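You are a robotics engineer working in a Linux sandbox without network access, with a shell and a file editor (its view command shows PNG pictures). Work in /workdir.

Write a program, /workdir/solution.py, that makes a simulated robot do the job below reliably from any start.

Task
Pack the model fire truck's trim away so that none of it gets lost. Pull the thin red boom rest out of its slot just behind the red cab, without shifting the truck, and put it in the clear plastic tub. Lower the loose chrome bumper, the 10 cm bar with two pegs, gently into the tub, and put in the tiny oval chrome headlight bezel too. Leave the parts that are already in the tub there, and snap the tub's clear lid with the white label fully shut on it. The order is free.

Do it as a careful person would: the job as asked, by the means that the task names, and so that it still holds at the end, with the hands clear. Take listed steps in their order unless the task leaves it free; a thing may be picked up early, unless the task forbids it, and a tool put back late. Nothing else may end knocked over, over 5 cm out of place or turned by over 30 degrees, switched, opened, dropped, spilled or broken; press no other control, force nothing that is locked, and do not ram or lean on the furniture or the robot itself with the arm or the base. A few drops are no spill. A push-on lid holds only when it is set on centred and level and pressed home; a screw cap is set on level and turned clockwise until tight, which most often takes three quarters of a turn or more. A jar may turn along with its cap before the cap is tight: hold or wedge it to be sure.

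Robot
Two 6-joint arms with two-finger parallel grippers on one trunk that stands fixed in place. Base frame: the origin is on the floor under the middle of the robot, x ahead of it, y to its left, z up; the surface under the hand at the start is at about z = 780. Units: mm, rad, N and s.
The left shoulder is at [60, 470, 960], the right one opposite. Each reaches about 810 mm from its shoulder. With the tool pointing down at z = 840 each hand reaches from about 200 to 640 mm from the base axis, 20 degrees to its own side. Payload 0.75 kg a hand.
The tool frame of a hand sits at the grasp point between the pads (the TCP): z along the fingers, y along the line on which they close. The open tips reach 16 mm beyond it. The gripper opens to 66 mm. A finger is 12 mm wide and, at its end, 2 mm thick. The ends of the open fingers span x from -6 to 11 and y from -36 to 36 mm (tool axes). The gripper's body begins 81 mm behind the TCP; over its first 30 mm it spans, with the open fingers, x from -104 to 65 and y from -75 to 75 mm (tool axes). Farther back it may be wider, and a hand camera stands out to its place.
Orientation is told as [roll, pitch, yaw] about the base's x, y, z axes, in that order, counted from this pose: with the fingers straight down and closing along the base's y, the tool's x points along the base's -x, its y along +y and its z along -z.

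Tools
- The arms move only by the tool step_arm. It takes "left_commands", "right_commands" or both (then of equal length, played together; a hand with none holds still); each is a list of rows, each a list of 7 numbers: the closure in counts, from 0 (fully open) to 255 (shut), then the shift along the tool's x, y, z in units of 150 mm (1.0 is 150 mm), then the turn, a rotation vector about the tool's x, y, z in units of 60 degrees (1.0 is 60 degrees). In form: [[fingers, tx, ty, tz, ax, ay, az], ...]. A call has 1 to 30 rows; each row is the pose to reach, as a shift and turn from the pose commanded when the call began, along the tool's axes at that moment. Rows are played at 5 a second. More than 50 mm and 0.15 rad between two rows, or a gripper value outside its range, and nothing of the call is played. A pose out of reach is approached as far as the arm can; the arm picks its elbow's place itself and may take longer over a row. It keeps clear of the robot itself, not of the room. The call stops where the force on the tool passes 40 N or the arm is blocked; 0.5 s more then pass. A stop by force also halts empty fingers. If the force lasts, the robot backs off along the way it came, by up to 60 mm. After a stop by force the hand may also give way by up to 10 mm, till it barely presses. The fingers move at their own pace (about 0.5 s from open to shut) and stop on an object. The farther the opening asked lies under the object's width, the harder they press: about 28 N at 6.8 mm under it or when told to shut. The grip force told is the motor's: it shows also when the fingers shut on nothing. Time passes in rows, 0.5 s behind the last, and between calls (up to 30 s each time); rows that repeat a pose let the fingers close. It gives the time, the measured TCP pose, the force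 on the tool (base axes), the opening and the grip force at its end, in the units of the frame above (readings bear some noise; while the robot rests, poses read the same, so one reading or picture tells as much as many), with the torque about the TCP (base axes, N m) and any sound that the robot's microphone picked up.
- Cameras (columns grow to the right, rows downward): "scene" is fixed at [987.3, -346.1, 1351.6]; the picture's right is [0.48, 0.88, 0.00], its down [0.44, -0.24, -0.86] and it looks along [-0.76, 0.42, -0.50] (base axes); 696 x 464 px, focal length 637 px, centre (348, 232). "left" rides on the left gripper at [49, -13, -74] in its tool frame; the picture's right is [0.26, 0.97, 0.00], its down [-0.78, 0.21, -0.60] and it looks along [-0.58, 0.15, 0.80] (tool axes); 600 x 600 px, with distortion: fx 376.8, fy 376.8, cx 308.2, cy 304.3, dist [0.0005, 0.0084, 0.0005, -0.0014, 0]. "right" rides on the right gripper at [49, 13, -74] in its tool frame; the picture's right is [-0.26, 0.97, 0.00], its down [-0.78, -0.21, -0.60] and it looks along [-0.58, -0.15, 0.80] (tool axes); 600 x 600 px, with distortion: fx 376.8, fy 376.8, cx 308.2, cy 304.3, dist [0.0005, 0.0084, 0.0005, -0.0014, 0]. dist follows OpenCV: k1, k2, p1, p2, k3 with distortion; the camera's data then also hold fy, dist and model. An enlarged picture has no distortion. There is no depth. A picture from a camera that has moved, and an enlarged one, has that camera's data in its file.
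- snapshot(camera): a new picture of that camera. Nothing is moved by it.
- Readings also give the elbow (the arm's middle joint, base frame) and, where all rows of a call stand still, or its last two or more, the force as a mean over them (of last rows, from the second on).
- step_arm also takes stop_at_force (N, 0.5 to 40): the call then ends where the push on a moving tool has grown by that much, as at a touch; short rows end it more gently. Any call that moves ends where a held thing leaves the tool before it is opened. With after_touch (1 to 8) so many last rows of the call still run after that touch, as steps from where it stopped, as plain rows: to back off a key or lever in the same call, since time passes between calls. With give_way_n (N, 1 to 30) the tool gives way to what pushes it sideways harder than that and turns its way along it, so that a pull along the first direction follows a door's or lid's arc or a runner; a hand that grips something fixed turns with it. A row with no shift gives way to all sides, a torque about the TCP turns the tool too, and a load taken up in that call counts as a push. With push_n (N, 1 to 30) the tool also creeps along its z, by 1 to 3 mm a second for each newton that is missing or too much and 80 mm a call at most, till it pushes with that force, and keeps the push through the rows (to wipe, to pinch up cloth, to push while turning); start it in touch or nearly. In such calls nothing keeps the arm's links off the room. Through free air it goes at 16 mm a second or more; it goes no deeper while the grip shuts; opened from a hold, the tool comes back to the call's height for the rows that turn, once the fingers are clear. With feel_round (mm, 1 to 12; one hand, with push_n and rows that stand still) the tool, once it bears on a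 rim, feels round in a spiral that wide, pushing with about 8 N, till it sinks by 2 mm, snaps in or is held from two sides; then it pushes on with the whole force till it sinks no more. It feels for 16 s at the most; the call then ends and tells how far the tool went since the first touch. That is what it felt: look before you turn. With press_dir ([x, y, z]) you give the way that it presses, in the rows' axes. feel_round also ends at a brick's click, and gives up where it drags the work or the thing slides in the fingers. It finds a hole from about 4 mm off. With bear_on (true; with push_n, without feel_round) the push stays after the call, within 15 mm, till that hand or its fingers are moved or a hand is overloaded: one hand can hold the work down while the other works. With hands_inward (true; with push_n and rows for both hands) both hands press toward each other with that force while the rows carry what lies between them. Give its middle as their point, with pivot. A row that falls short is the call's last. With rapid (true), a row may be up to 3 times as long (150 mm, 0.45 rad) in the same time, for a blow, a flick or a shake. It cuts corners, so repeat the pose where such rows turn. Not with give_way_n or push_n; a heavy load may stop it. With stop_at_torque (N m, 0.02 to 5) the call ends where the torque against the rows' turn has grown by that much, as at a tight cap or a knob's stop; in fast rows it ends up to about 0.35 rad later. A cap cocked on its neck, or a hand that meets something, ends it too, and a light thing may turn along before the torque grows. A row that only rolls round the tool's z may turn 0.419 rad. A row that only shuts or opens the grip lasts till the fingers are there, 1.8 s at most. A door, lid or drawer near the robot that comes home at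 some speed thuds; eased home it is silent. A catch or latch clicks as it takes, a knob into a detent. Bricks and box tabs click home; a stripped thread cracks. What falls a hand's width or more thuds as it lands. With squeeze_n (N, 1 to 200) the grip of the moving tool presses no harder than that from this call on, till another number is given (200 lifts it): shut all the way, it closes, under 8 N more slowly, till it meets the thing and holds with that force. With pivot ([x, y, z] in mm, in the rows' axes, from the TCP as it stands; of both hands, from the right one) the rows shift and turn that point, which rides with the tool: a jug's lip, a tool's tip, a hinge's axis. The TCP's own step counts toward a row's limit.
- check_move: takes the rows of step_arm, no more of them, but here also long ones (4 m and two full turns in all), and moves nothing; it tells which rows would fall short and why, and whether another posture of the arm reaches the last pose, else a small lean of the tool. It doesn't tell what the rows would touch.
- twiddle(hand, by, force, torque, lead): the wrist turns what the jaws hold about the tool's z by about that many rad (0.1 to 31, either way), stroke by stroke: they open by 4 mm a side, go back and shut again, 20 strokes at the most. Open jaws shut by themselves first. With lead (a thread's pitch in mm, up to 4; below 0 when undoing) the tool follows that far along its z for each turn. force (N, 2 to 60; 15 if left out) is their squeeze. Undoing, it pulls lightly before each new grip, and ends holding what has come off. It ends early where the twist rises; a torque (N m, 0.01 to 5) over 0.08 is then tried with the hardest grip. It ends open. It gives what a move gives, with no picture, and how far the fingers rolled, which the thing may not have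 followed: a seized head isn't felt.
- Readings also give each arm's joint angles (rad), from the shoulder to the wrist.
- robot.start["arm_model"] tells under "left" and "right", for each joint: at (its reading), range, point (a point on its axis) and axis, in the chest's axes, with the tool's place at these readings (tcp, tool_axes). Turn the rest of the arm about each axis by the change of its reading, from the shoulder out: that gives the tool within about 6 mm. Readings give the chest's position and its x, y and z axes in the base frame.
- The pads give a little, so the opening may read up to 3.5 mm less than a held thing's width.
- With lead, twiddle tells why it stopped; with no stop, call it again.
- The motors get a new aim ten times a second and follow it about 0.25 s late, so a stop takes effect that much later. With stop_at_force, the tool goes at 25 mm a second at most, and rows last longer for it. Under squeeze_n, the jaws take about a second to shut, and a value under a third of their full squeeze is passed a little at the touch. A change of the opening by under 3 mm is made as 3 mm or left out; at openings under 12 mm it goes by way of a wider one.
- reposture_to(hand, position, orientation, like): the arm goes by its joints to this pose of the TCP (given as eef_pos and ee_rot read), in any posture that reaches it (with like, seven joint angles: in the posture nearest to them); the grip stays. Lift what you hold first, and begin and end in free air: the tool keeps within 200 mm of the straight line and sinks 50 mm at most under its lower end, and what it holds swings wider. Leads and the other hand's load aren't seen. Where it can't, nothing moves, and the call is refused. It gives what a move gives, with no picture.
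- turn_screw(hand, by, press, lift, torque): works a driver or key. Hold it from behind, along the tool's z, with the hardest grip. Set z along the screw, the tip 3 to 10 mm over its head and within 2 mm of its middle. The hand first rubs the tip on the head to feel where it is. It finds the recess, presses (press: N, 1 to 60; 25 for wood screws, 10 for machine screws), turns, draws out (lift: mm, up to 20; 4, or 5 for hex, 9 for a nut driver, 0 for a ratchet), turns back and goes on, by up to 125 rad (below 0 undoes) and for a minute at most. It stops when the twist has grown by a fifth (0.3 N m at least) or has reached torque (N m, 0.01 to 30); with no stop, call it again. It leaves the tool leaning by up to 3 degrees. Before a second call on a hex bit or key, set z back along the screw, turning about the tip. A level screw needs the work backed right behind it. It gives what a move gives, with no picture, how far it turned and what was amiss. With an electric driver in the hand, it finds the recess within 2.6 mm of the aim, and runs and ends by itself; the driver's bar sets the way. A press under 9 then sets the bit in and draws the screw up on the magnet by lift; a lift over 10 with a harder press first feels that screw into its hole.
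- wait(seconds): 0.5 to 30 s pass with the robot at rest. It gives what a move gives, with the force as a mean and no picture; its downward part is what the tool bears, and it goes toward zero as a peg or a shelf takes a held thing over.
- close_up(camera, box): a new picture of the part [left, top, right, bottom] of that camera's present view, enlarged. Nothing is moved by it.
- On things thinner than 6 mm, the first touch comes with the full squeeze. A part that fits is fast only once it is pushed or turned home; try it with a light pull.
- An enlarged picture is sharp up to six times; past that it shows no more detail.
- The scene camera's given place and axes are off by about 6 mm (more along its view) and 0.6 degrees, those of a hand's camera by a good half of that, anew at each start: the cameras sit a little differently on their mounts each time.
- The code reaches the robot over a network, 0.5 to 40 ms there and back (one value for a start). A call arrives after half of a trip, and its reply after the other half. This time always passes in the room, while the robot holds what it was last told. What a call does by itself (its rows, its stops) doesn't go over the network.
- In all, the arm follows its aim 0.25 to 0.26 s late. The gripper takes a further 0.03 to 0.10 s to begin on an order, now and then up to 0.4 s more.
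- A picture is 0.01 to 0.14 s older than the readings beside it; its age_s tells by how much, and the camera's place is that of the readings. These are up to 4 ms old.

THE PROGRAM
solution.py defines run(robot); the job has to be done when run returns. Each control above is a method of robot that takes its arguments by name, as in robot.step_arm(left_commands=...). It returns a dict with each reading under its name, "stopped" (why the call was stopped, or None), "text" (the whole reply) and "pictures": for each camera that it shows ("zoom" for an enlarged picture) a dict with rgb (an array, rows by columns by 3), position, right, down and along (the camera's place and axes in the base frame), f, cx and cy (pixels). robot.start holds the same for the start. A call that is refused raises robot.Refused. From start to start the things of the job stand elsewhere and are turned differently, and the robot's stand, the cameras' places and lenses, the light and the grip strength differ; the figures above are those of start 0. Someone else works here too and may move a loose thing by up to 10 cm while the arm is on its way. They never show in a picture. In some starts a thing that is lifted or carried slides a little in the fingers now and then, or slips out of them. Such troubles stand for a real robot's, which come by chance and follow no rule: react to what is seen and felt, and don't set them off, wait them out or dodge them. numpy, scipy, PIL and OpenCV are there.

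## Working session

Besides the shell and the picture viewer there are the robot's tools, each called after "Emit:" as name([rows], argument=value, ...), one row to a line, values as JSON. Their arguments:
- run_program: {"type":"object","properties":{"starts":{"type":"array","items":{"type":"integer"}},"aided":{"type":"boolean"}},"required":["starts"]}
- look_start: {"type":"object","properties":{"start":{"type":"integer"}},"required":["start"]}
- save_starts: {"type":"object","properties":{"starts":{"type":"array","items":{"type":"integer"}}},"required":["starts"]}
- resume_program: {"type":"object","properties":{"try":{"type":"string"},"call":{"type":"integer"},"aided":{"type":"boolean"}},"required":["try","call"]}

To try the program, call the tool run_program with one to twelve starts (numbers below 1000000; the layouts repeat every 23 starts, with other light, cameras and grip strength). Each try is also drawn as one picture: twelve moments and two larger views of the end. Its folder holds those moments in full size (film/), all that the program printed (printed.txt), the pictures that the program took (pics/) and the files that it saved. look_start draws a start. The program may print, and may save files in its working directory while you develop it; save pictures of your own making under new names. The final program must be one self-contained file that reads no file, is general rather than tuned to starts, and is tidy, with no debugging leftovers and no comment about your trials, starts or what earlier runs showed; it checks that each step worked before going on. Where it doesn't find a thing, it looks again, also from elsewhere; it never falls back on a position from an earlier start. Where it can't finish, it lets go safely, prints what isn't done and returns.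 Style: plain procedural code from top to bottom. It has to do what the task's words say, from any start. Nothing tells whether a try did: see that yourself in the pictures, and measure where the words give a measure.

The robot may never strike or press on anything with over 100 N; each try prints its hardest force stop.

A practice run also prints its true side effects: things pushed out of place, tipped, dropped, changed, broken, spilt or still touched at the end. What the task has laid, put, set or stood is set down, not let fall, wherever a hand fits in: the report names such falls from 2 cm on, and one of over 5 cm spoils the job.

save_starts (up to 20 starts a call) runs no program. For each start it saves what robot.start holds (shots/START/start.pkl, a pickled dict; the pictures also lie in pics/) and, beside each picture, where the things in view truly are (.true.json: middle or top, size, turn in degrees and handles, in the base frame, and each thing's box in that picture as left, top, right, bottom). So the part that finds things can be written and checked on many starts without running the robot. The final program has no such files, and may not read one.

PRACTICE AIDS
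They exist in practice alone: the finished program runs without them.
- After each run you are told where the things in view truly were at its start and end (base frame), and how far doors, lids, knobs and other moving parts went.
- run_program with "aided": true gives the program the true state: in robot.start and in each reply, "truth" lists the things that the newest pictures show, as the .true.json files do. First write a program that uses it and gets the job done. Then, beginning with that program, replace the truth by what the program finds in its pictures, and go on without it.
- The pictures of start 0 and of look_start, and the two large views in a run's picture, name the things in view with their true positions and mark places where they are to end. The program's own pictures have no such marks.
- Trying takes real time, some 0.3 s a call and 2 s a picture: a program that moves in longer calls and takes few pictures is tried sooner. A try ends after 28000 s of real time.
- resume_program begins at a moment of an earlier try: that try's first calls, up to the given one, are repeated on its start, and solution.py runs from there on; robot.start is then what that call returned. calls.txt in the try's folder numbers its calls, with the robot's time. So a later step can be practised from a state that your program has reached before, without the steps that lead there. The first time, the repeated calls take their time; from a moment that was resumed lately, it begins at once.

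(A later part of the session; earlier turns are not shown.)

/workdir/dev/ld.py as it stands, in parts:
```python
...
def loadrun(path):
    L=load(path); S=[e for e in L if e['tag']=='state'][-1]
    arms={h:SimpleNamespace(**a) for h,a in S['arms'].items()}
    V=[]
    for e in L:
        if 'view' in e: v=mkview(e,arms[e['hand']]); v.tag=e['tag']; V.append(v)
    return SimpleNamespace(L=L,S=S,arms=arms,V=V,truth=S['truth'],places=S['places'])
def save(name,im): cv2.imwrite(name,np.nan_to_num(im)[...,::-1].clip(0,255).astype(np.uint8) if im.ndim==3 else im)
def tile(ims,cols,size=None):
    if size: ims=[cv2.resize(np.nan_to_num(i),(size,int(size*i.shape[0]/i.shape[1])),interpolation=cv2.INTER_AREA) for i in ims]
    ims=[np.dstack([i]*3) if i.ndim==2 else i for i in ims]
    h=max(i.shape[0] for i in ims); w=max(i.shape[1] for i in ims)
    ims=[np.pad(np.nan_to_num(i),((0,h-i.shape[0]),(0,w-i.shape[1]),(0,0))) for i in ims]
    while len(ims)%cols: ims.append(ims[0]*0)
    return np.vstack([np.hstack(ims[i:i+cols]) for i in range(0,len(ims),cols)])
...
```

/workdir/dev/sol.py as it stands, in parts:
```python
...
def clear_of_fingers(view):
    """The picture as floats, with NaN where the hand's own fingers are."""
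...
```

```bash
cd /workdir; cut -c1-190 runs/021_start0/trace.txt | head -150
```

```text
  14    21s survey  0.00 370.00 -> None 
  37    74s calibrate  -> True 
  43    92s   match_closely view boom rest in its slot <634.0 56.1 780.0 y0.0 t0.0> -> (0.89 <634.2 55.5 780.0 y2.2 t0.0>) 
  43    92s  confirm  view boom rest in its slot [634.   61.1 780. ] (90 130) arr -> <634.2 55.5 780.0 y2.2 t0.0> 
  43    92s find_truck  -> True 
  46   100s   refit_ring  view tub -> True <410.8 40.9 779.9 y146.3 t0.0>
  46   100s  find_ring  left tub -> view 
  50   108s  tub there? fit[1. 1.] 0.97
  50   108s  tub there? fit[1. 1.] 0.88
  50   108s  tub there? fit[1. 1.] 0.88
  50   108s inspect_tub  -> True (np.int64(956), None)
  50   108s   likely_places  (view view view view) bumper -> (<372.0 192.1 780.0 y177.9 t0.0>) 
  50   108s    best_grasp  bumper <372.0 192.1 780.0 y177.9 t0.0> -> (left <372.7 192.1 799.0 y177.9 t8.0> [ 0.6 -0.3 -0.8]) 
  53   123s     match_closely view bumper <367.0 191.6 780.0 y-173.2 t0.0> -> (0.55 <369.5 190.1 780.0 y-178.0 t0.0>) 
  53   123s    confirm  view bumper [372.  192.1 780. ] (110 110) -> <369.5 190.1 780.0 y-178.0 t0.0> 
  59   131s    arrive left <370.3 190.1 800.5 y-178.0 t8.0> [ 0.6 -0.3 -0.8] -> True off [-0.  -0.3  0.4] F [-10.   9.   4.]
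  61   134s    take left bumper <369.5 190.1 780.0 y-178.0 t0.0> 14.60 -> False tip [372.5 189.8 782.9] open 0.0 F [-2.  2.  5.]
  64   139s    let_go left 36.00 -> None tip [372.6 189.2 857.6] open 36.1 F [ -1.  -1. -10.]
  64   139s    best_grasp  bumper <369.5 190.1 780.0 y-178.0 t0.0> -> (left <370.3 190.1 799.0 y-178.0 t8.0> [ 0.6 -0.3 -0.8]) 
  67   152s       TRUTH chrome bumper [373.0, 231.0, 792.0] -91.0 0
  68   152s     match_closely view bumper <367.5 242.1 780.0 y177.9 t0.0> -> (0.42 <366.8 242.6 780.0 y-179.7 t0.0>) 
  68   152s    confirm  view bumper [369.5 190.1 780. ] (110 110) -> None 
  68   152s   grip_lying  bumper <372.0 192.1 780.0 y177.9 t0.0> -> None 
  81   172s   survey  0.00 370.00 -> None 
  81   172s   likely_places  (view view view view) bumper -> (<369.0 242.4 780.0 y177.9 t0.0>) 
  81   172s    best_grasp  bumper <369.0 242.4 780.0 y177.9 t0.0> -> (left <369.7 242.3 799.0 y177.9 t8.0> [ 0.6 -0.2 -0.8]) 
  85   190s     match_closely view bumper <367.0 243.4 780.0 y177.9 t0.0> -> (0.54 <366.7 242.3 780.0 y-179.7 t0.0>) 
  85   190s    confirm  view bumper [369.  242.4 780. ] (110 110) -> <366.7 242.3 780.0 y-179.7 t0.0> 
  91   199s    arrive left <367.4 242.3 800.5 y-179.7 t8.0> [ 0.6 -0.2 -0.8] -> True off [ 0.5  0.  -0.4] F [-10.   6.   4.]
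  93   202s    take left bumper <366.7 242.3 780.0 y-179.7 t0.0> 14.60 -> True tip [367.5 241.9 783. ] open 14.0 F [-9.  6.  5.]
  93   202s   grip_lying  bumper <369.0 242.4 780.0 y177.9 t0.0> -> left 
  93   202s  pick  bumper -> left 
  94   205s   lift_clear  left -> True 
  97   211s      TRUTH chrome bumper [446.0, 18.0, 861.0] 175.0 1
  97   211s   tub there? fit[0.8 0.8] 0.35
 102   218s   arrive left <455.1 18.1 801.6 y86.3 t8.0> [-0. -0. -1.] -> True off [ 1.2 -0.6  0.8] F [-11.  11.   4.]
 106   224s   let_go left 21.60 -> None tip [454.7  18.1 852.2] open 21.2 F [-4.  3. -8.]
 106   224s  stow  left -> True 
 109   229s       TRUTH chrome bumper [446.0, 17.0, 794.0] 176.0 0
 109   229s    refit_ring  view tub -> True <411.1 40.9 780.0 y146.3 t0.0>
 109   229s   find_ring  left tub -> view 
 113   237s   tub there? fit[1. 1.] 0.98
 113   237s   tub there? fit[1. 1.] 0.88
 113   237s   tub there? fit[1. 1.] 0.88
 113   237s  inspect_tub  -> True (np.int64(3497), None)
 113   237s pack  bumper -> True 
 118   248s     match_closely view boom rest in its slot <633.2 54.5 780.0 y0.0 t0.0> -> (0.90 <633.9 54.7 780.0 y2.2 t0.0>) 
 118   248s    confirm  view boom rest in its slot [634.2  55.5 780. ] (90 130) arr -> <633.9 54.7 780.0 y2.2 t0.0> 
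 124   256s    arrive left <606.7 53.7 871.7 y2.2 t47.0> [ 0.6  0.  -0.8] -> True off [0.2 0.  0.9] F [-20.  21.   2.]
 125   258s    take left boom rest <633.9 56.2 849.8 y2.2 t90.0> 3.00 -> True tip [620.7  54.  862.1] open 2.5 F [-8.  8.  3.]
 125   258s   grip_in_slot  -> left 
 125   258s  pick  boom rest -> left 
 127   268s   lift_clear  left -> True 
 129   271s      TRUTH boom rest [389.0, 29.0, 866.0] -137.0 34
 129   271s   tub there? fit[0.9 0.8] 0.47
 134   278s   arrive left <368.7 33.9 828.5 y-51.3 t24.0> [-0. -0. -1.] -> True off [-1.  -2.  -0.1] F [-3.  6.  5.]
 138   284s   let_go left 13.00 -> None tip [378.2  33.8 854.5] open 13.6 F [-1.  2. -9.]
 138   284s  stow  left -> True 
 143   296s       TRUTH boom rest [380.0, 24.0, 783.0] -122.0 90
 143   296s    refit_ring  view tub -> True <411.4 40.0 779.7 y146.3 t0.0>
 143   296s   find_ring  left tub -> view 
 147   304s   tub there? fit[1. 1.] 0.98
 147   304s   tub there? fit[0.9 1. ] 0.88
 147   304s   tub there? fit[1. 1.] 0.88
 147   304s  inspect_tub  -> True (np.int64(4504), None)
 147   304s pack  boom rest -> True 
 147   304s   likely_places  (view view view view) bezel -> (<428.0 264.6 780.0 y150.0 t0.0> <571.0 -578.5 780.0 y90.0 t0.0> <497.0 355.6 780.0 y30.0 t0.0>) 
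 147   304s    best_grasp  bezel <428.0 264.6 780.0 y150.0 t0.0> -> (left <430.6 263.1 796.0 y150.0 t0.0> [ 0.6 -0.2 -0.8]) 
 150   309s     match_closely view bezel <427.0 264.6 780.0 y150.0 t0.0> -> (0.83 <427.7 264.6 780.0 y155.0 t0.0>) 
 150   309s    confirm  view bezel [428.  264.6 780. ] (110 110) -> <427.7 264.6 780.0 y155.0 t0.0> 
 156   317s    arrive left <430.5 263.4 797.5 y155.0 t0.0> [ 0.6 -0.2 -0.8] -> True off [-0.3  0.3  0. ] F [-13.   6.   3.]
 158   320s    take left bezel <427.7 264.6 780.0 y155.0 t0.0> 7.50 -> True tip [429.9 265.8 779.4] open 6.7 F [-10.   6.   7.]
 158   320s   grip_lying  bezel <428.0 264.6 780.0 y150.0 t0.0> -> left 
 158   320s  pick  bezel -> left 
 159   322s   lift_clear  left -> True 
 161   326s      TRUTH headlight bezel [420.0, 64.0, 848.0] -34.0 0
 161   326s   tub there? fit[0.4 1. ] 0.33
 164   334s        TRUTH headlight bezel [332.0, 468.0, 886.0] -1.0 1
 164   334s     refit_ring  view tub -> True <411.5 40.9 779.7 y146.3 t0.0>
 164   334s    find_ring  left tub -> view 
 168   340s    tub there? fit[1. 1.] 0.83
 168   340s    tub there? fit[0.9 0.9] 0.89
 168   340s    tub there? fit[0.9 1. ] 0.83
 168   340s   inspect_tub  -> True (np.int64(5207), None)
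 169   345s      !! stopped None ['left hand out of reach, approached as far as the arm can: row 21 (row 21: the arm would meet the other arm; short by 4.0 mm and 0.0 rad)']
 171   346s      TRUTH headlight bezel [424.0, 71.0, 843.0] -33.0 1
 171   346s   tub there? fit[0. 0.] 0.00
 172   347s        !! stopped None ['left hand out of reach, approached as far as the arm can: row 2 (row 2: the arm would meet the other arm; short by 24.0 mm and 0.017 rad)']
 173   347s        !! stopped None ['right hand out of reach, approached as far as the arm can: row 1 (row 1: the arm would meet the other arm; short by 19.0 mm and 0.07 rad)']
 174   347s        TRUTH headlight bezel [423.0, 75.0, 844.0] -33.0 2
 174   347s     refit_ring  view tub -> True <411.6 40.9 780.2 y146.2 t0.0>
 174   347s    find_ring  left tub -> view 
 175   348s       !! stopped None ['left hand out of reach, approached as far as the arm can: row 1 (row 1: the arm would meet the other arm; short by 24.0 mm and 0.0 rad)']
 176   349s       !! stopped None ['right hand out of reach, approached as far as the arm can: row 1 (row 1: the arm would meet the other arm; short by 14.0 mm and 0.105 rad)']
 178   350s       !! stopped None ['left hand out of reach, approached as far as the arm can: row 1 (row 1: the arm would meet the other arm; short by 25.0 mm and 0.0 rad)']
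 179   351s       !! stopped None ['right hand out of reach, approached as far as the arm can: row 1 (row 1: the arm would meet the other arm; short by 7.0 mm and 0.035 rad)']
 180   351s    tub there? fit[0.8 1. ] 0.82
 180   351s    tub there? fit[0.9 1. ] 0.82
 180   351s    tub there? fit[0.9 1. ] 0.82
 180   351s   inspect_tub  -> True (np.int64(8418), None)
 181   355s      !! stopped stopped in row 12 (left hand): the arm was blocked (hand on the other arm); the commanded pose is now the measured one []
 182   355s      TRUTH headlight bezel [447.0, 95.0, 844.0] -70.0 2
 182   355s   tub there? fit[0. 0.] 0.00
 185   361s        TRUTH headlight bezel [329.0, 466.0, 884.0] 0.0 1
 185   361s     refit_ring  view tub -> True <411.7 41.0 779.5 y146.3 t0.0>
 185   361s    find_ring  left tub -> view 
 189   367s    tub there? fit[1. 1.] 0.89
 189   367s    tub there? fit[0.9 0.9] 0.88
 189   367s    tub there? fit[0.9 1. ] 0.84
 189   367s   inspect_tub  -> True (np.int64(5086), None)
 192   373s      TRUTH headlight bezel [422.0, 69.0, 844.0] -33.0 1
 192   373s   tub there? fit[0. 0.] 0.00
 193   374s        !! stopped None ['left hand out of reach, approached as far as the arm can: row 2 (row 2: the arm would meet the other arm; short by 24.0 mm and 0.017 rad)']
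 194   375s        !! stopped None ['right hand out of reach, approached as far as the arm can: row 1 (row 1: the arm would meet the other arm; short by 16.0 mm and 0.07 rad)']
 195   375s        TRUTH headlight bezel [423.0, 72.0, 850.0] -33.0 1
 195   375s     refit_ring  view tub -> True <411.5 40.5 780.1 y146.2 t0.0>
 195   375s    find_ring  left tub -> view 
 196   376s       !! stopped None ['left hand out of reach, approached as far as the arm can: row 1 (row 1: the arm would meet the other arm; short by 23.0 mm and 0.0 rad)']
 197   377s       !! stopped None ['right hand out of reach, approached as far as the arm can: row 1 (row 1: the arm would meet the other arm; short by 13.0 mm and 0.105 rad)']
 199   378s       !! stopped None ['left hand out of reach, approached as far as the arm can: row 1 (row 1: the arm would meet the other arm; short by 21.0 mm and 0.0 rad)']
 200   378s       !! stopped None ['right hand out of reach, approached as far as the arm can: row 1 (row 1: the arm would meet the other arm; short by 16.0 mm and 0.052 rad)']
 201   378s    tub there? fit[0.8 1. ] 0.83
 201   378s    tub there? fit[0.9 1. ] 0.83
 201   378s    tub there? fit[0.9 1. ] 0.83
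 201   378s   inspect_tub  -> True (np.int64(8319), None)
 201   378s  stow  left -> False 
 202   380s     !! stopped None ['left hand out of reach, approached as far as the arm can: row 1 (row 1: the arm would meet the other arm; short by 37.0 mm and 0.0 rad)']
 207   389s  arrive left <350.0 329.0 796.5 y147.5 t1.4> [-0. -0. -1.] -> True off [ 1.5 -1.1  0.1] F [-3.  2.  5.]
 210   394s  let_go left 14.50 -> None tip [346.8 331.8 857.8] open 14.7 F [ -2.  -0. -10.]
 214   403s       TRUTH headlight bezel [351.0, 332.0, 782.0] -32.0 0
 214   403s    refit_ring  view tub -> True <411.5 40.1 779.9 y146.3 t0.0>
 214   403s   find_ring  left tub -> view 
 218   411s   tub there? fit[1. 1.] 0.97
 218   411s   tub there? fit[1. 1.] 0.89
 218   411s   tub there? fit[1. 1.] 0.88
 218   411s  inspect_tub  -> True (np.int64(4547), None)
 220   414s   likely_places  (view) bezel -> (<345.0 331.6 780.0 y150.0 t0.0> <223.0 266.6 780.0 y90.0 t0.0> <495.0 354.6 780.0 y60.0 t0.0>) 
 220   414s    best_grasp  bezel <345.0 331.6 780.0 y150.0 t0.0> -> (left <347.6 330.1 796.0 y150.0 t0.0> [ 0.6 -0.1 -0.8]) 
 223   418s     match_closely view bezel <345.0 331.6 780.0 y150.0 t0.0> -> (0.78 <345.5 331.6 780.0 y150.0 t0.0>) 
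 223   418s    confirm  view bezel [345.  331.6 780. ] (110 110) -> <345.5 331.6 780.0 y150.0 t0.0> 
 229   426s    arrive left <348.1 330.1 797.5 y150.0 t0.0> [ 0.6 -0.1 -0.8] -> True off [ 0.1 -0.4 -0.6] F [-11.   4.   4.]
 231   429s    take left bezel <345.5 331.6 780.0 y150.0 t0.0> 7.50 -> True tip [347.9 332.9 779.4] open 6.7 F [-7.  4.  7.]
 231   429s   grip_lying  bezel <345.0 331.6 780.0 y150.0 t0.0> -> left 
 231   429s  pick  bezel -> left 
 232   431s   lift_clear  left -> True 
 234   436s      TRUTH headlight bezel [419.0, 61.0, 848.0] -34.0 0
 234   436s   tub there? fit[0.4 1. ] 0.34
 237   443s        TRUTH headlight bezel [332.0, 467.0, 885.0] -1.0 1
 237   443s     refit_ring  view tub -> True <411.5 40.8 779.9 y146.3 t0.0>
 237   443s    find_ring  left tub -> view 
```

```bash
cd /workdir; cut -c1-170 runs/021_start0/trace.txt | tail -n +151 | grep -v "out of reach" | awk '$1>=340' | head -90
```

```text
 344   586s   arrive left <418.9 61.2 798.7 y146.2 t0.0> [-0. -0. -1.] -> True off [-0.5  0.   0.3] F [ 1. -2.  4.]
 348   592s   let_go left 14.50 -> None tip [413.9  68.8 827.8] open 14.7 F [ -2.   4. -14.]
 348   592s  stow  left -> True 
 352   600s       TRUTH headlight bezel [419.0, 63.0, 783.0] -34.0 0
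 352   600s    refit_ring  view tub -> True <411.7 40.5 779.9 y146.3 t0.0>
 352   600s   find_ring  left tub -> view 
 356   609s   tub there? fit[1. 1.] 1.00
 356   609s   tub there? fit[1. 1.] 0.88
 356   609s   tub there? fit[1. 1.] 0.88
 356   609s  inspect_tub  -> True (np.int64(4708), None)
 356   609s pack  bezel -> True 
 359   615s   refit_ring  view lid -> True <378.0 -149.9 780.1 y0.4 t0.0>
 359   615s  find_ring  right lid -> view 
 359   615s   best_pinch  -> (right <3.0 -61.5 18.0 y180.0 t0.0>) 
 367   628s   arrive right <381.7 -212.0 797.5 y-179.6 t0.3> -> True off [ 0.  -0.3  0.2] F [-10.  -8.   5.]
 368   629s   take right lid <378.3 -150.4 779.9 y0.4 t0.3> 7.60 -> True tip [ 379.2 -211.   781.4] open 7.6 F [-7. -6.  5.]
 368   629s  grip_lid  -> right 
 372   637s      TRUTH tub lid [382.0, -150.0, 857.0] -90.0 1
 372   637s   refit_ring  view tub -> True <411.3 40.6 779.8 y146.2 t0.0>
 374   640s       TRUTH tub lid [416.0, 40.0, 855.0] -124.0 0
 374   640s   see_lid left <411.9 40.6 852.0 y-33.7 t0.1> -> (<412.7 40.9 851.5 y-33.9 t0.6> view) <-0.9 -1.0 71.7 y179.9 t0.6>
 374   640s   tub there? fit[0.8 0.8] 0.99
 384   654s   arrive right <379.8 -12.2 848.9 y146.1 t0.5> -> True off [ 0.2 -0.5  0. ] F [-14. -20.  -0.]
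 385   654s       TRUTH boom rest [377.0, 20.0, 783.0] -121.0 90
 385   654s       TRUTH parts tub [412.0, 36.0, 805.0] -124.0 0
 385   654s       TRUTH chrome bumper [445.0, 13.0, 794.0] 176.0 0
 385   654s       TRUTH headlight bezel [418.0, 60.0, 783.0] -34.0 0
 385   654s       TRUTH tub lid [415.0, 40.0, 835.0] -124.0 1
 385   654s   see_lid left <411.0 41.2 831.6 y-33.7 t0.5> -> (<410.9 41.6 831.9 y-33.7 t0.6> view) <0.9 -0.6 52.1 y-179.9 t0.6>
 385   654s   tub there? fit[0.3 0.1] 0.99
 390   662s   arrive right <380.0 -12.6 848.7 y146.1 t0.4> -> True off [ 0.2 -0.5  0.3] F [-15. -20.  -1.]
 391   662s       TRUTH boom rest [376.0, 18.0, 783.0] -121.0 90
 391   662s       TRUTH parts tub [411.0, 33.0, 805.0] -124.0 0
 391   662s       TRUTH chrome bumper [444.0, 10.0, 794.0] 176.0 0
 391   662s       TRUTH headlight bezel [416.0, 58.0, 783.0] -34.0 0
 391   662s   see_lid left <410.7 41.3 830.9 y-33.4 t0.2> -> (<410.7 40.9 832.3 y-33.2 t1.8> view) <0.7 0.1 52.5 y-179.4 t1.8>
 391   662s   tub there? fit[0.2 0.1] 0.99
 394   666s      TRUTH tub lid [378.0, -151.0, 857.0] -90.0 2
 394   666s   refit_ring  view tub -> True <407.5 33.2 780.2 y146.1 t0.0>
 396   670s       TRUTH tub lid [414.0, 32.0, 858.0] -125.0 1
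 396   670s   see_lid left <409.9 33.2 852.4 y-34.1 t0.2> -> (<410.1 32.6 854.0 y-34.1 t1.5> view) <-2.4 -0.9 73.9 y179.8 t1.5>
 396   670s   tub there? fit[0.8 0.8] 1.00
 406   684s   arrive right <376.2 -19.0 849.1 y146.0 t1.1> -> True off [ 0.4  0.5 -0.1] F [-12. -17.   1.]
 407   684s       TRUTH boom rest [373.0, 13.0, 783.0] -120.0 90
 407   684s       TRUTH parts tub [407.0, 28.0, 805.0] -124.0 0
 407   684s       TRUTH chrome bumper [441.0, 6.0, 794.0] 176.0 0
 407   684s       TRUTH headlight bezel [413.0, 53.0, 783.0] -34.0 0
 407   684s       TRUTH tub lid [410.0, 32.0, 836.0] -124.0 1
 407   684s   see_lid left <406.9 32.9 832.1 y-33.5 t0.5> -> (<406.9 32.8 832.0 y-33.4 t0.7> view) <0.3 0.6 51.8 y-179.5 t0.7>
 407   684s   tub there? fit[0.2 0.2] 1.00
 410   689s      TRUTH tub lid [379.0, -150.0, 857.0] -90.0 2
 410   689s   refit_ring  view tub -> True <403.9 27.9 779.9 y146.5 t0.0>
 412   692s       TRUTH tub lid [409.0, 28.0, 855.0] -124.0 0
 412   692s   see_lid left <405.8 28.4 851.7 y-33.4 t0.2> -> (<406.0 28.6 851.6 y-33.4 t0.3> view) <-1.3 -1.8 71.7 y-179.9 t0.3>
 412   692s   tub there? fit[0.8 0.8] 0.99
 422   707s   arrive right <372.8 -24.8 848.9 y146.4 t1.1> -> True off [-0.2 -0.5 -0.1] F [-14. -18.   0.]
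 423   707s       TRUTH boom rest [370.0, 8.0, 783.0] -120.0 90
 423   707s       TRUTH parts tub [404.0, 23.0, 805.0] -123.0 0
 423   707s       TRUTH chrome bumper [438.0, 2.0, 794.0] 177.0 0
 423   707s       TRUTH headlight bezel [410.0, 48.0, 783.0] -33.0 0
 423   707s       TRUTH tub lid [407.0, 28.0, 835.0] -124.0 0
 423   707s   see_lid left <403.7 28.6 831.7 y-33.1 t0.4> -> (<403.7 28.5 831.8 y-33.1 t0.5> view) <0.5 -0.4 51.9 y-179.6 t0.5>
 423   707s   tub there? fit[0.4 0.2] 0.98
 428   714s   arrive right <372.9 -24.8 848.4 y146.4 t1.0> -> True off [ 0.1 -0.4 -0.6] F [-12. -16.   1.]
 429   714s       TRUTH boom rest [369.0, 6.0, 783.0] -120.0 90
 429   714s       TRUTH parts tub [404.0, 21.0, 805.0] -124.0 0
 429   714s       TRUTH chrome bumper [437.0, -1.0, 794.0] 176.0 0
 429   714s       TRUTH tub lid [407.0, 28.0, 837.0] -124.0 2
 429   714s   see_lid left <403.4 28.5 832.3 y-33.0 t0.4> -> (<403.2 28.2 832.8 y-32.8 t1.5> view) <0.8 0.1 52.9 y-179.3 t1.5>
 429   714s   tub there? fit[0.2 0.1] 0.99
 430   718s  set_lid_on  right -> False 
 433   723s      TRUTH tub lid [326.0, -405.0, 889.0] -90.0 2
 433   723s   refit_ring  view lid -> False <378.3 -150.4 779.9 y0.4 t0.3>
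 439   732s   survey  0.00 370.00 -> None 
 441   737s   refit_ring  view lid -> False <378.3 -150.4 779.9 y0.4 t0.3>
 448   749s   survey  0.70 430.00 -> None 
 451   758s   refit_ring  view lid -> False <378.3 -150.4 779.9 y0.4 t0.3>
 457   767s   survey  -0.70 320.00 -> None 
 459   770s   refit_ring  view lid -> False <378.3 -150.4 779.9 y0.4 t0.3>
 459   770s  find_ring  right lid -> None 
 459   770s shut_tub  -> False 
```

```bash
cd /workdir/dev; cat > t27.py <<'E'
from ld import *
import sys
R=loadrun(sys.argv[1]); ims=[]
for v in R.V:
    if v.tag in sys.argv[2].split(','):
        im=v.rgb.copy(); m=np.isnan(clear_of_fingers(v)[...,0]); im[m]=im[m]//2+np.array([0,0,100],np.uint8); ims.append(im)
ims=eval('ims['+sys.argv[3]+']')
save('m1.png',tile(ims,int(sys.argv[4]),int(sys.argv[5])))
E
python3 t27.py 021_start0 stow 0:3 3 500
```

```text
(no output)
```

View /workdir/dev/m1.png

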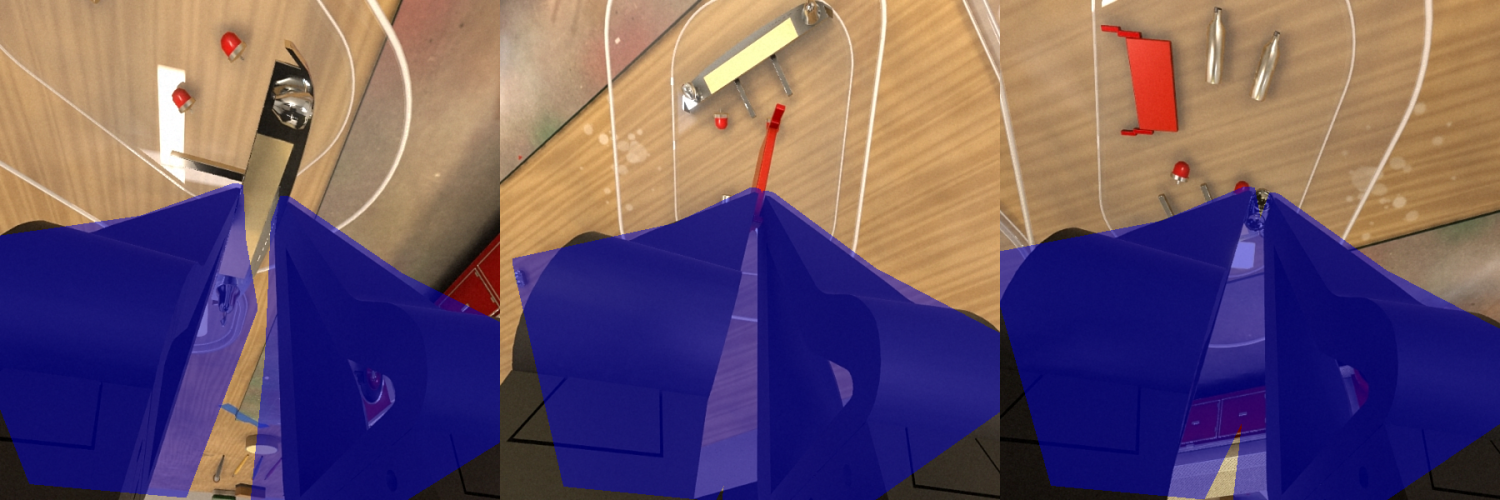

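```bash
cd /workdir; ls; ls src dev runs; wc -l src/*.py; cat dev/build.sh; cat src/10_geom.py src/20_view.py src/25_hand.py
```

```text
__pycache__
dev
pics
runs
shots
solution.py
src
start0
dev:
X0.pkl
X1.pkl
build.sh
cal.pkl
devlog.py
exp_a.py
exp_b.py
exp_c.py
exp_cal.py
exp_d.py
exp_e.py
exp_f.py
exp_fr.py
fing2.py
fingers.py
fit0.py
fit1.py
kin.py
lab.pkl
ld.py
lib0.py
m1.png
m2.png
mont.py
r18.png
r5.png
sol.py
sv.py
t1.py
t10.py
t11.py
t12.py
t13.py
t14.py
t15.py
t2.py
t20.py
t21.py
t22.py
t23.py
t24.py
t25.py
t26.py
t27.py
t3.py
t4.py
t5.py
t6.py
t7.py
t8.py
t9.py
tab.py
trace.py
u.py

runs:
002_start1
004_start0
005_start18
005_start5
006_start18
007_start18
007_start28
007_start4
007_start5
008_start18
009_start0
009_start10
010_start0
011_start0
012_start0
013_start0
014_start0
015_start0
016_start0
017_start0
018_start0
019_start0
020_start1
020_start10
020_start11
020_start12
020_start2
020_start3
020_start4
020_start5
020_start6
020_start7
020_start8
020_start9
021_start0

src:
10_geom.py
20_view.py
25_hand.py
30_rim.py
40_move.py
50_calib.py
60_parts.py
70_seek.py
75_plan.py
80_parts.py
85_lid.py
90_main.py
  137 src/10_geom.py
  124 src/20_view.py
   54 src/25_hand.py
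  128 src/30_rim.py
  194 src/40_move.py
  152 src/50_calib.py
  112 src/60_parts.py
   90 src/70_seek.py
  105 src/75_plan.py
  202 src/80_parts.py
  169 src/85_lid.py
   28 src/90_main.py
 1495 total
#!/bin/bash
# usage: build.sh [experiment.py ...]
cd /workdir
if [ -n "$1" ]; then (cat src/*.py dev/devlog.py; for f in "$@"; do cat dev/$f; done) > solution.py; else cat src/*.py > solution.py; fi
cat src/*.py dev/devlog.py > dev/sol.py
python3 -m py_compile solution.py && wc -l solution.py
from types import SimpleNamespace

import cv2
import numpy as np
from scipy import fft, ndimage
from scipy.optimize import least_squares
from scipy.spatial.transform import Rotation

# ---------------------------------------------------------------- geometry
# Lengths are in mm and angles in rad. A pose is a 4 x 4 matrix in the base frame.

DEG = np.pi / 180
UP = np.array([0.0, 0.0, 1.0])
TABLE = 780.0
CRUISING = 930.0                # height of the TCP at which the hand clears all that is on the table
TOOL_DOWN = np.diag([-1.0, 1.0, -1.0])
TIP = 16.0                      # fingertips beyond the TCP
PADS = np.array([3.0, 0.0, TIP])  # middle of the fingertips in the tool frame
FULL_OPENING = 66.0
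SHOULDER = {"left": np.array([60.0, 470.0, 960.0]), "right": np.array([60.0, -470.0, 960.0])}
OTHER = {"left": "right", "right": "left"}
UPPER_ARM, FOREARM, HAND_LENGTH, ELBOW_OFFSET = 305.8, 299.9, 199.6, 0.1962


def rot_x(a):
    c, s = np.cos(a), np.sin(a)
    return np.array([[1, 0, 0], [0, c, -s], [0, s, c]])


def rot_y(a):
    c, s = np.cos(a), np.sin(a)
    return np.array([[c, 0, s], [0, 1, 0], [-s, 0, c]])


def rot_z(a):
    c, s = np.cos(a), np.sin(a)
    return np.array([[c, -s, 0], [s, c, 0], [0, 0, 1]])


def rot_of(vector):
    return cv2.Rodrigues(np.asarray(vector, float))[0]


def vector_of(rotation):
    axis = (rotation - rotation.T)[(2, 0, 1), (1, 2, 0)] / 2
    sine = np.linalg.norm(axis)
    return axis * np.arctan2(sine, (np.trace(rotation) - 1) / 2) / max(sine, 1e-12)


def unit(v):
    return v / np.linalg.norm(v, axis=-1, keepdims=True)


def wrap(a, period=2 * np.pi):
    return (a + period / 2) % period - period / 2


def pose(rotation, position):
    result = np.eye(4)
    result[:3, :3], result[:3, 3] = rotation, position
    return result


def flat_pose(x, y, yaw, z=TABLE):
    return pose(rot_z(yaw), (x, y, z))


def inverse(frame):
    return pose(frame[:3, :3].T, -frame[:3, :3].T @ frame[:3, 3])


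def apply(frame, points):
    return np.asarray(points, float) @ frame[:3, :3].T + frame[:3, 3]


def shifted(frame, shift):
    return pose(frame[:3, :3], frame[:3, 3] + shift)


def nudged(frame, change):
    """The pose turned about its own origin by change[:3] and shifted by change[3:] (base axes)."""
    return pose(rot_of(change[:3]) @ frame[:3, :3], frame[:3, 3] + change[3:6])


def difference(a, b):
    """The change that nudges pose b into pose a."""
    return np.r_[vector_of(a[:3, :3] @ b[:3, :3].T), a[:3, 3] - b[:3, 3]]


def yaw_of(frame):
    return np.arctan2(frame[1, 0], frame[0, 0])


def tilt_of(frame):
    return np.arccos(np.clip(frame[2, 2], -1, 1))


def forward_kinematics(hand, q):
    waist = rot_z(q[0])
    forearm = waist @ rot_y(q[1] + q[2])
    tool = forearm @ rot_z(q[3]) @ rot_y(q[4]) @ rot_z(q[5])
    elbow = SHOULDER[hand] + (waist @ rot_y(q[1] + ELBOW_OFFSET))[:, 2] * UPPER_ARM
    return pose(tool, elbow + forearm[:, 2] * FOREARM + tool[:, 2] * HAND_LENGTH)


def wrist_of(hand, tool):
    """The wrist's place as seen from the shoulder."""
    return tool[:3, 3] - tool[:3, 2] * HAND_LENGTH - SHOULDER[hand]


def inverse_kinematics(hand, tool):
    wrist = wrist_of(hand, tool)
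    span = min(np.linalg.norm(wrist), UPPER_ARM + FOREARM - 0.3)
    lean = np.arctan2(np.hypot(wrist[0], wrist[1]), wrist[2])
    above = np.arccos(np.clip((UPPER_ARM ** 2 + span ** 2 - FOREARM ** 2) / (2 * UPPER_ARM * span), -1, 1))
    below = np.arccos(np.clip((FOREARM ** 2 + span ** 2 - UPPER_ARM ** 2) / (2 * FOREARM * span), -1, 1))
    waist, shoulder = np.arctan2(wrist[1], wrist[0]), lean - above - ELBOW_OFFSET
    rest = (rot_z(waist) @ rot_y(lean + below)).T @ tool[:3, :3]
    return np.array([waist, shoulder, lean + below - shoulder, np.arctan2(rest[1, 2], rest[0, 2]),
                     np.arccos(np.clip(rest[2, 2], -1, 1)), np.arctan2(rest[2, 1], -rest[2, 0])])


def true_tool(arm, q):
    """Where the tool is at these joint readings; arm.errors holds the joints' offsets and the shoulder's shift."""
    return shifted(forward_kinematics(arm.hand, q + arm.errors[:6]), arm.errors[6:])


def joints_for(arm, tool):
    return inverse_kinematics(arm.hand, shifted(tool, -arm.errors[6:])) - arm.errors[:6]


def reachable(arm, tool, span=590.0):
    """Whether the arm reaches this pose with room to spare in every joint."""
    q = joints_for(arm, tool)
    read = np.linalg.norm(wrist_of(arm.hand, forward_kinematics(arm.hand, q)))
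    return bool(250 < np.linalg.norm(wrist_of(arm.hand, tool)) < 602 and read < span and q[1] < 1.15
                and abs(q[3]) < 1.9 and 0.3 < q[4] < 2.08 and abs(q[5]) < 2.85)


# ---------------------------------------------------------------- pictures

def nominal_mount(hand):
    """The hand camera's pose in the tool frame, as drawn."""
    side = 1 if hand == "right" else -1
    axes = np.array([[-0.2559 * side, 0.9667, 0.0], [-0.7758, -0.2055 * side, -0.5966],
                     [-0.5769, -0.1521 * side, 0.8026]])
    return pose(Rotation.from_matrix(axes.T).as_matrix(), (48.6, 12.95 * side, -74.5))


def view_of(arm, picture):
    """A picture with its lens, the joint readings behind it and the fingers' opening."""
    axes = Rotation.from_matrix(np.array([picture["right"], picture["down"], picture["along"]]).T)
    told = pose(axes.as_matrix(), picture["position"])
    q = inverse_kinematics(arm.hand, told @ inverse(nominal_mount(arm.hand)))
    dist = picture.get("dist")
    return SimpleNamespace(rgb=np.ascontiguousarray(picture["rgb"]), arm=arm, q=q, opening=arm.opening,
                           focal=np.array([picture["f"], picture.get("fy") or picture["f"]]),
                           centre=np.array([picture["cx"], picture["cy"]]),
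                           dist=np.zeros(5) if dist is None else np.asarray(dist, float),
                           camera=true_tool(arm, q) @ arm.mount, shade=None)


def renewed(view):
    """The view with its camera's place worked out from what is now known of the arm."""
    view.camera = true_tool(view.arm, view.q) @ view.arm.mount
    return view


def to_pixels(view, points):
    """Pixels of points given in the camera's own frame."""
    depth = np.maximum(points[..., 2], 1.0)
    x, y = np.clip(points[..., 0] / depth, -1.5, 1.5), np.clip(points[..., 1] / depth, -1.5, 1.5)
    k1, k2, p1, p2, k3 = view.dist
    r2 = x * x + y * y
    gain = 1 + r2 * (k1 + r2 * (k2 + r2 * k3))
    bent = np.stack([x * gain + 2 * p1 * x * y + p2 * (r2 + 2 * x * x),
                     y * gain + p1 * (r2 + 2 * y * y) + 2 * p2 * x * y], -1)
    return bent * view.focal + view.centre


def project(view, points):
    return to_pixels(view, apply(inverse(view.camera), points))


def sample(image, pixels):
    """The image's values at these pixels (an array of rows by columns by 2); NaN outside it."""
    return cv2.remap(image, pixels.astype(np.float32), None, cv2.INTER_LINEAR,
                     borderMode=cv2.BORDER_CONSTANT, borderValue=(np.nan,) * 4)


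def clear_of_fingers(view):
    """The picture as floats, with NaN where the hand's own fingers are."""
    if view.shade is None:
        hidden = np.zeros(view.rgb.shape[:2], np.uint8)
        for side in (1, -1):
            for piece in (FINGER_HULL[:8], FINGER_HULL[4:]):
                corners = (piece + (0, view.opening / 2, 0)) * (1, side, 1)
                pixels = to_pixels(view, apply(inverse(view.arm.mount), corners))
                cv2.fillConvexPoly(hidden, cv2.convexHull(pixels.astype(np.int32)), 1)
        hidden = cv2.dilate(hidden, np.ones((7, 7), np.uint8)) > 0
        view.shade = np.where(hidden[..., None], np.nan, view.rgb).astype(np.float32)
    return view.shade


def plan_grid(frame, half, step):
    """A grid of points in a frame's x-y plane: columns run along its x, rows along its y."""
    x, y = np.meshgrid(np.arange(-half[0], half[0] + step / 2, step), np.arange(-half[1], half[1] + step / 2, step))
    return apply(frame, np.stack([x, y, np.zeros_like(x)], -1))


def plan_picture(view, grid):
    """What the picture shows at the grid's points, smoothed so that a coarse grid misses no line."""
    step = np.linalg.norm(grid[0, 1] - grid[0, 0])
    nearest = np.linalg.norm(grid[::8, ::8] - view.camera[:3, 3], axis=-1).min()
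    blur = 0.4 * step * view.focal[0] / nearest
    image = clear_of_fingers(view)
    return sample(cv2.GaussianBlur(image, (0, 0), blur) if blur > 0.6 else image, project(view, grid))


def across_line(view, frame, points, tangents):
    """Pixels of a line's points (given in frame) and the unit normals to the line's picture."""
    to_camera = inverse(view.camera) @ frame
    pixels = to_pixels(view, apply(to_camera, points))
    along = unit(to_pixels(view, apply(to_camera, points + 0.1 * tangents)) - pixels + 1e-12)
    return pixels, along[:, ::-1] * (1, -1)


def find_across(image, pixels, normals, reach, order, width=1.0):
    """Seeks a rising edge (order 1) or a bright line (order 2) along each normal.

    Gives the pixels found and their strengths, 0 where there is none within reach."""
    margin = int(8 * width + 4)
    offsets = np.arange(-round(2 * reach) - margin, round(2 * reach) + margin + 1) / 2
    lines = pixels[:, None] + offsets[:, None] * normals[:, None]
    along = (normals[:, ::-1] * (1, -1))[:, None]
    profile = np.mean([sample(image, lines + k * along) for k in (-2, -1, 0, 1, 2)], 0)
    seen = np.isfinite(profile[:, margin // 2:-(margin // 2)]).all(1)
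    profile = np.nan_to_num(profile - np.nan_to_num(profile[:, [len(offsets) // 2]]))
    response = ndimage.gaussian_filter1d(profile, 2 * width, axis=1, order=order)[:, margin:-margin]
    response *= (2 * width) ** order * (1 if order == 1 else -1)
    best = response.argmax(1)
    inner = np.clip(best, 1, response.shape[1] - 2)
    before, peak, after = (response[np.arange(len(best)), inner + k] for k in (-1, 0, 1))
    fine = np.clip(0.5 * (before - after) / np.minimum(before - 2 * peak + after, -1e-9), -1, 1)
    found = pixels + (offsets[margin + inner] + fine / 2)[:, None] * normals
    return found, np.where(seen & (best == inner), np.maximum(peak, 0), 0.0), seen


def settle_pose(frame, misfit, prior, scale, rounds=4):
    """Robust Gauss-Newton fit of a pose; gives the pose and the misfit's information matrix."""
    steps = np.diag([1e-4] * 3 + [1e-2] * 3)
    for _ in range(rounds):
        errors, pulls = misfit(frame), prior(frame)
        trials = [nudged(frame, step) for step in steps]
        slopes = np.stack([misfit(t) - errors for t in trials], 1) / steps.diagonal()
        springs = np.stack([prior(t) - pulls for t in trials], 1) / steps.diagonal()
        weights = 1 / (scale ** 2 + errors ** 2) / 4
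        information = slopes.T @ (slopes * weights[:, None])
        frame = nudged(frame, -np.linalg.solve(information + springs.T @ springs,
                                               slopes.T @ (weights * errors) + springs.T @ pulls))
    return frame, information


# ---------------------------------------------------------------- where the hand truly is

# Corners that enclose a finger, from its tip back to its root (tool frame, y from its inner face).
FINGER_HULL = np.array([(x, y, z) for z, xs, thick in ((16.4, (-2.2, 8.2), 1.8), (-30, (-12.5, 19.5), 17.5),
                                                       (-55, (-24, 29), 27)) for x in xs for y in (0, thick)], float)

BODY = np.array([(x, y, z) for x in np.linspace(-104, 65, 8) for y in np.linspace(-75, 75, 7) for z in (-81, -111)])


def hand_points(opening):
    """Points on the outside of the fingers and of the gripper's body (tool frame)."""
    tip, middle, root = FINGER_HULL.reshape(3, 4, 3)
    rings = ([tip + share * (middle - tip) for share in np.linspace(0, 1, 13)]
             + [middle + share * (root - middle) for share in (0.25, 0.5, 0.75, 1.0)])
    finger = np.vstack(rings) + (0, opening / 2, 0)
    return np.vstack([finger, finger * (1, -1, 1), BODY])


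def finger_edges(hand, opening):
    """Points and tangents of the fingers' outline as the hand's camera sees it (tool frame)."""
    points, tangents = [], []
    for side, far_x, top in ((1, -5.8, (16.4, 13.6)), (-1, -9.2, (16.6, 12.3))):
        side *= 1 if hand == "right" else -1
        outer, inner, far = (8.0, 1.6, 16.2), (8.0, 0, 16.2), (-2.0, 0, 16.2)
        for start, end, count in (((*top, -20), outer, 14), (inner, far, 6), (far, (far_x, 0, -20), 14)):
            start, end = ((np.array(p) + (0, opening / 2, 0)) * (1, side, 1) for p in (start, end))
            points.append(start + np.linspace(0.15, 0.85, count)[:, None] * (end - start))
            tangents.append(np.tile(-side * unit(end - start), (count, 1)))
    return np.vstack(points), np.vstack(tangents)


def calibrate_mount(view):
    """Finds how the camera sits on the hand from the open fingers' outline. Tells whether it did."""
    arm = view.arm
    image = np.minimum(view.rgb.max(2), 150).astype(np.float32) / 100
    points, tangents = finger_edges(arm.hand, view.opening)
    drawn = nominal_mount(arm.hand)
    mount, spread = drawn, np.array([0.3 * DEG] * 3 + [3.0] * 3)
    for reach in (34, 20, 10, 5, 3):
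        pixels, normals = across_line(view, view.camera @ inverse(mount), points, tangents)
        found, strength, _ = find_across(image, pixels, normals, reach, 1)
        good = strength > 0.08

        def misfit(trial):
            return ((to_pixels(view, apply(inverse(trial), points)) - found) * normals).sum(1)[good]

        mount, _ = settle_pose(mount, misfit, lambda trial: difference(trial, drawn) / spread, reach / 6)
    if np.sum(np.abs(misfit(mount)) < 1.0) < 0.75 * len(points):
        return False
    arm.mount = mount
    view.camera, view.shade = true_tool(arm, view.q) @ mount, None
    return True
```

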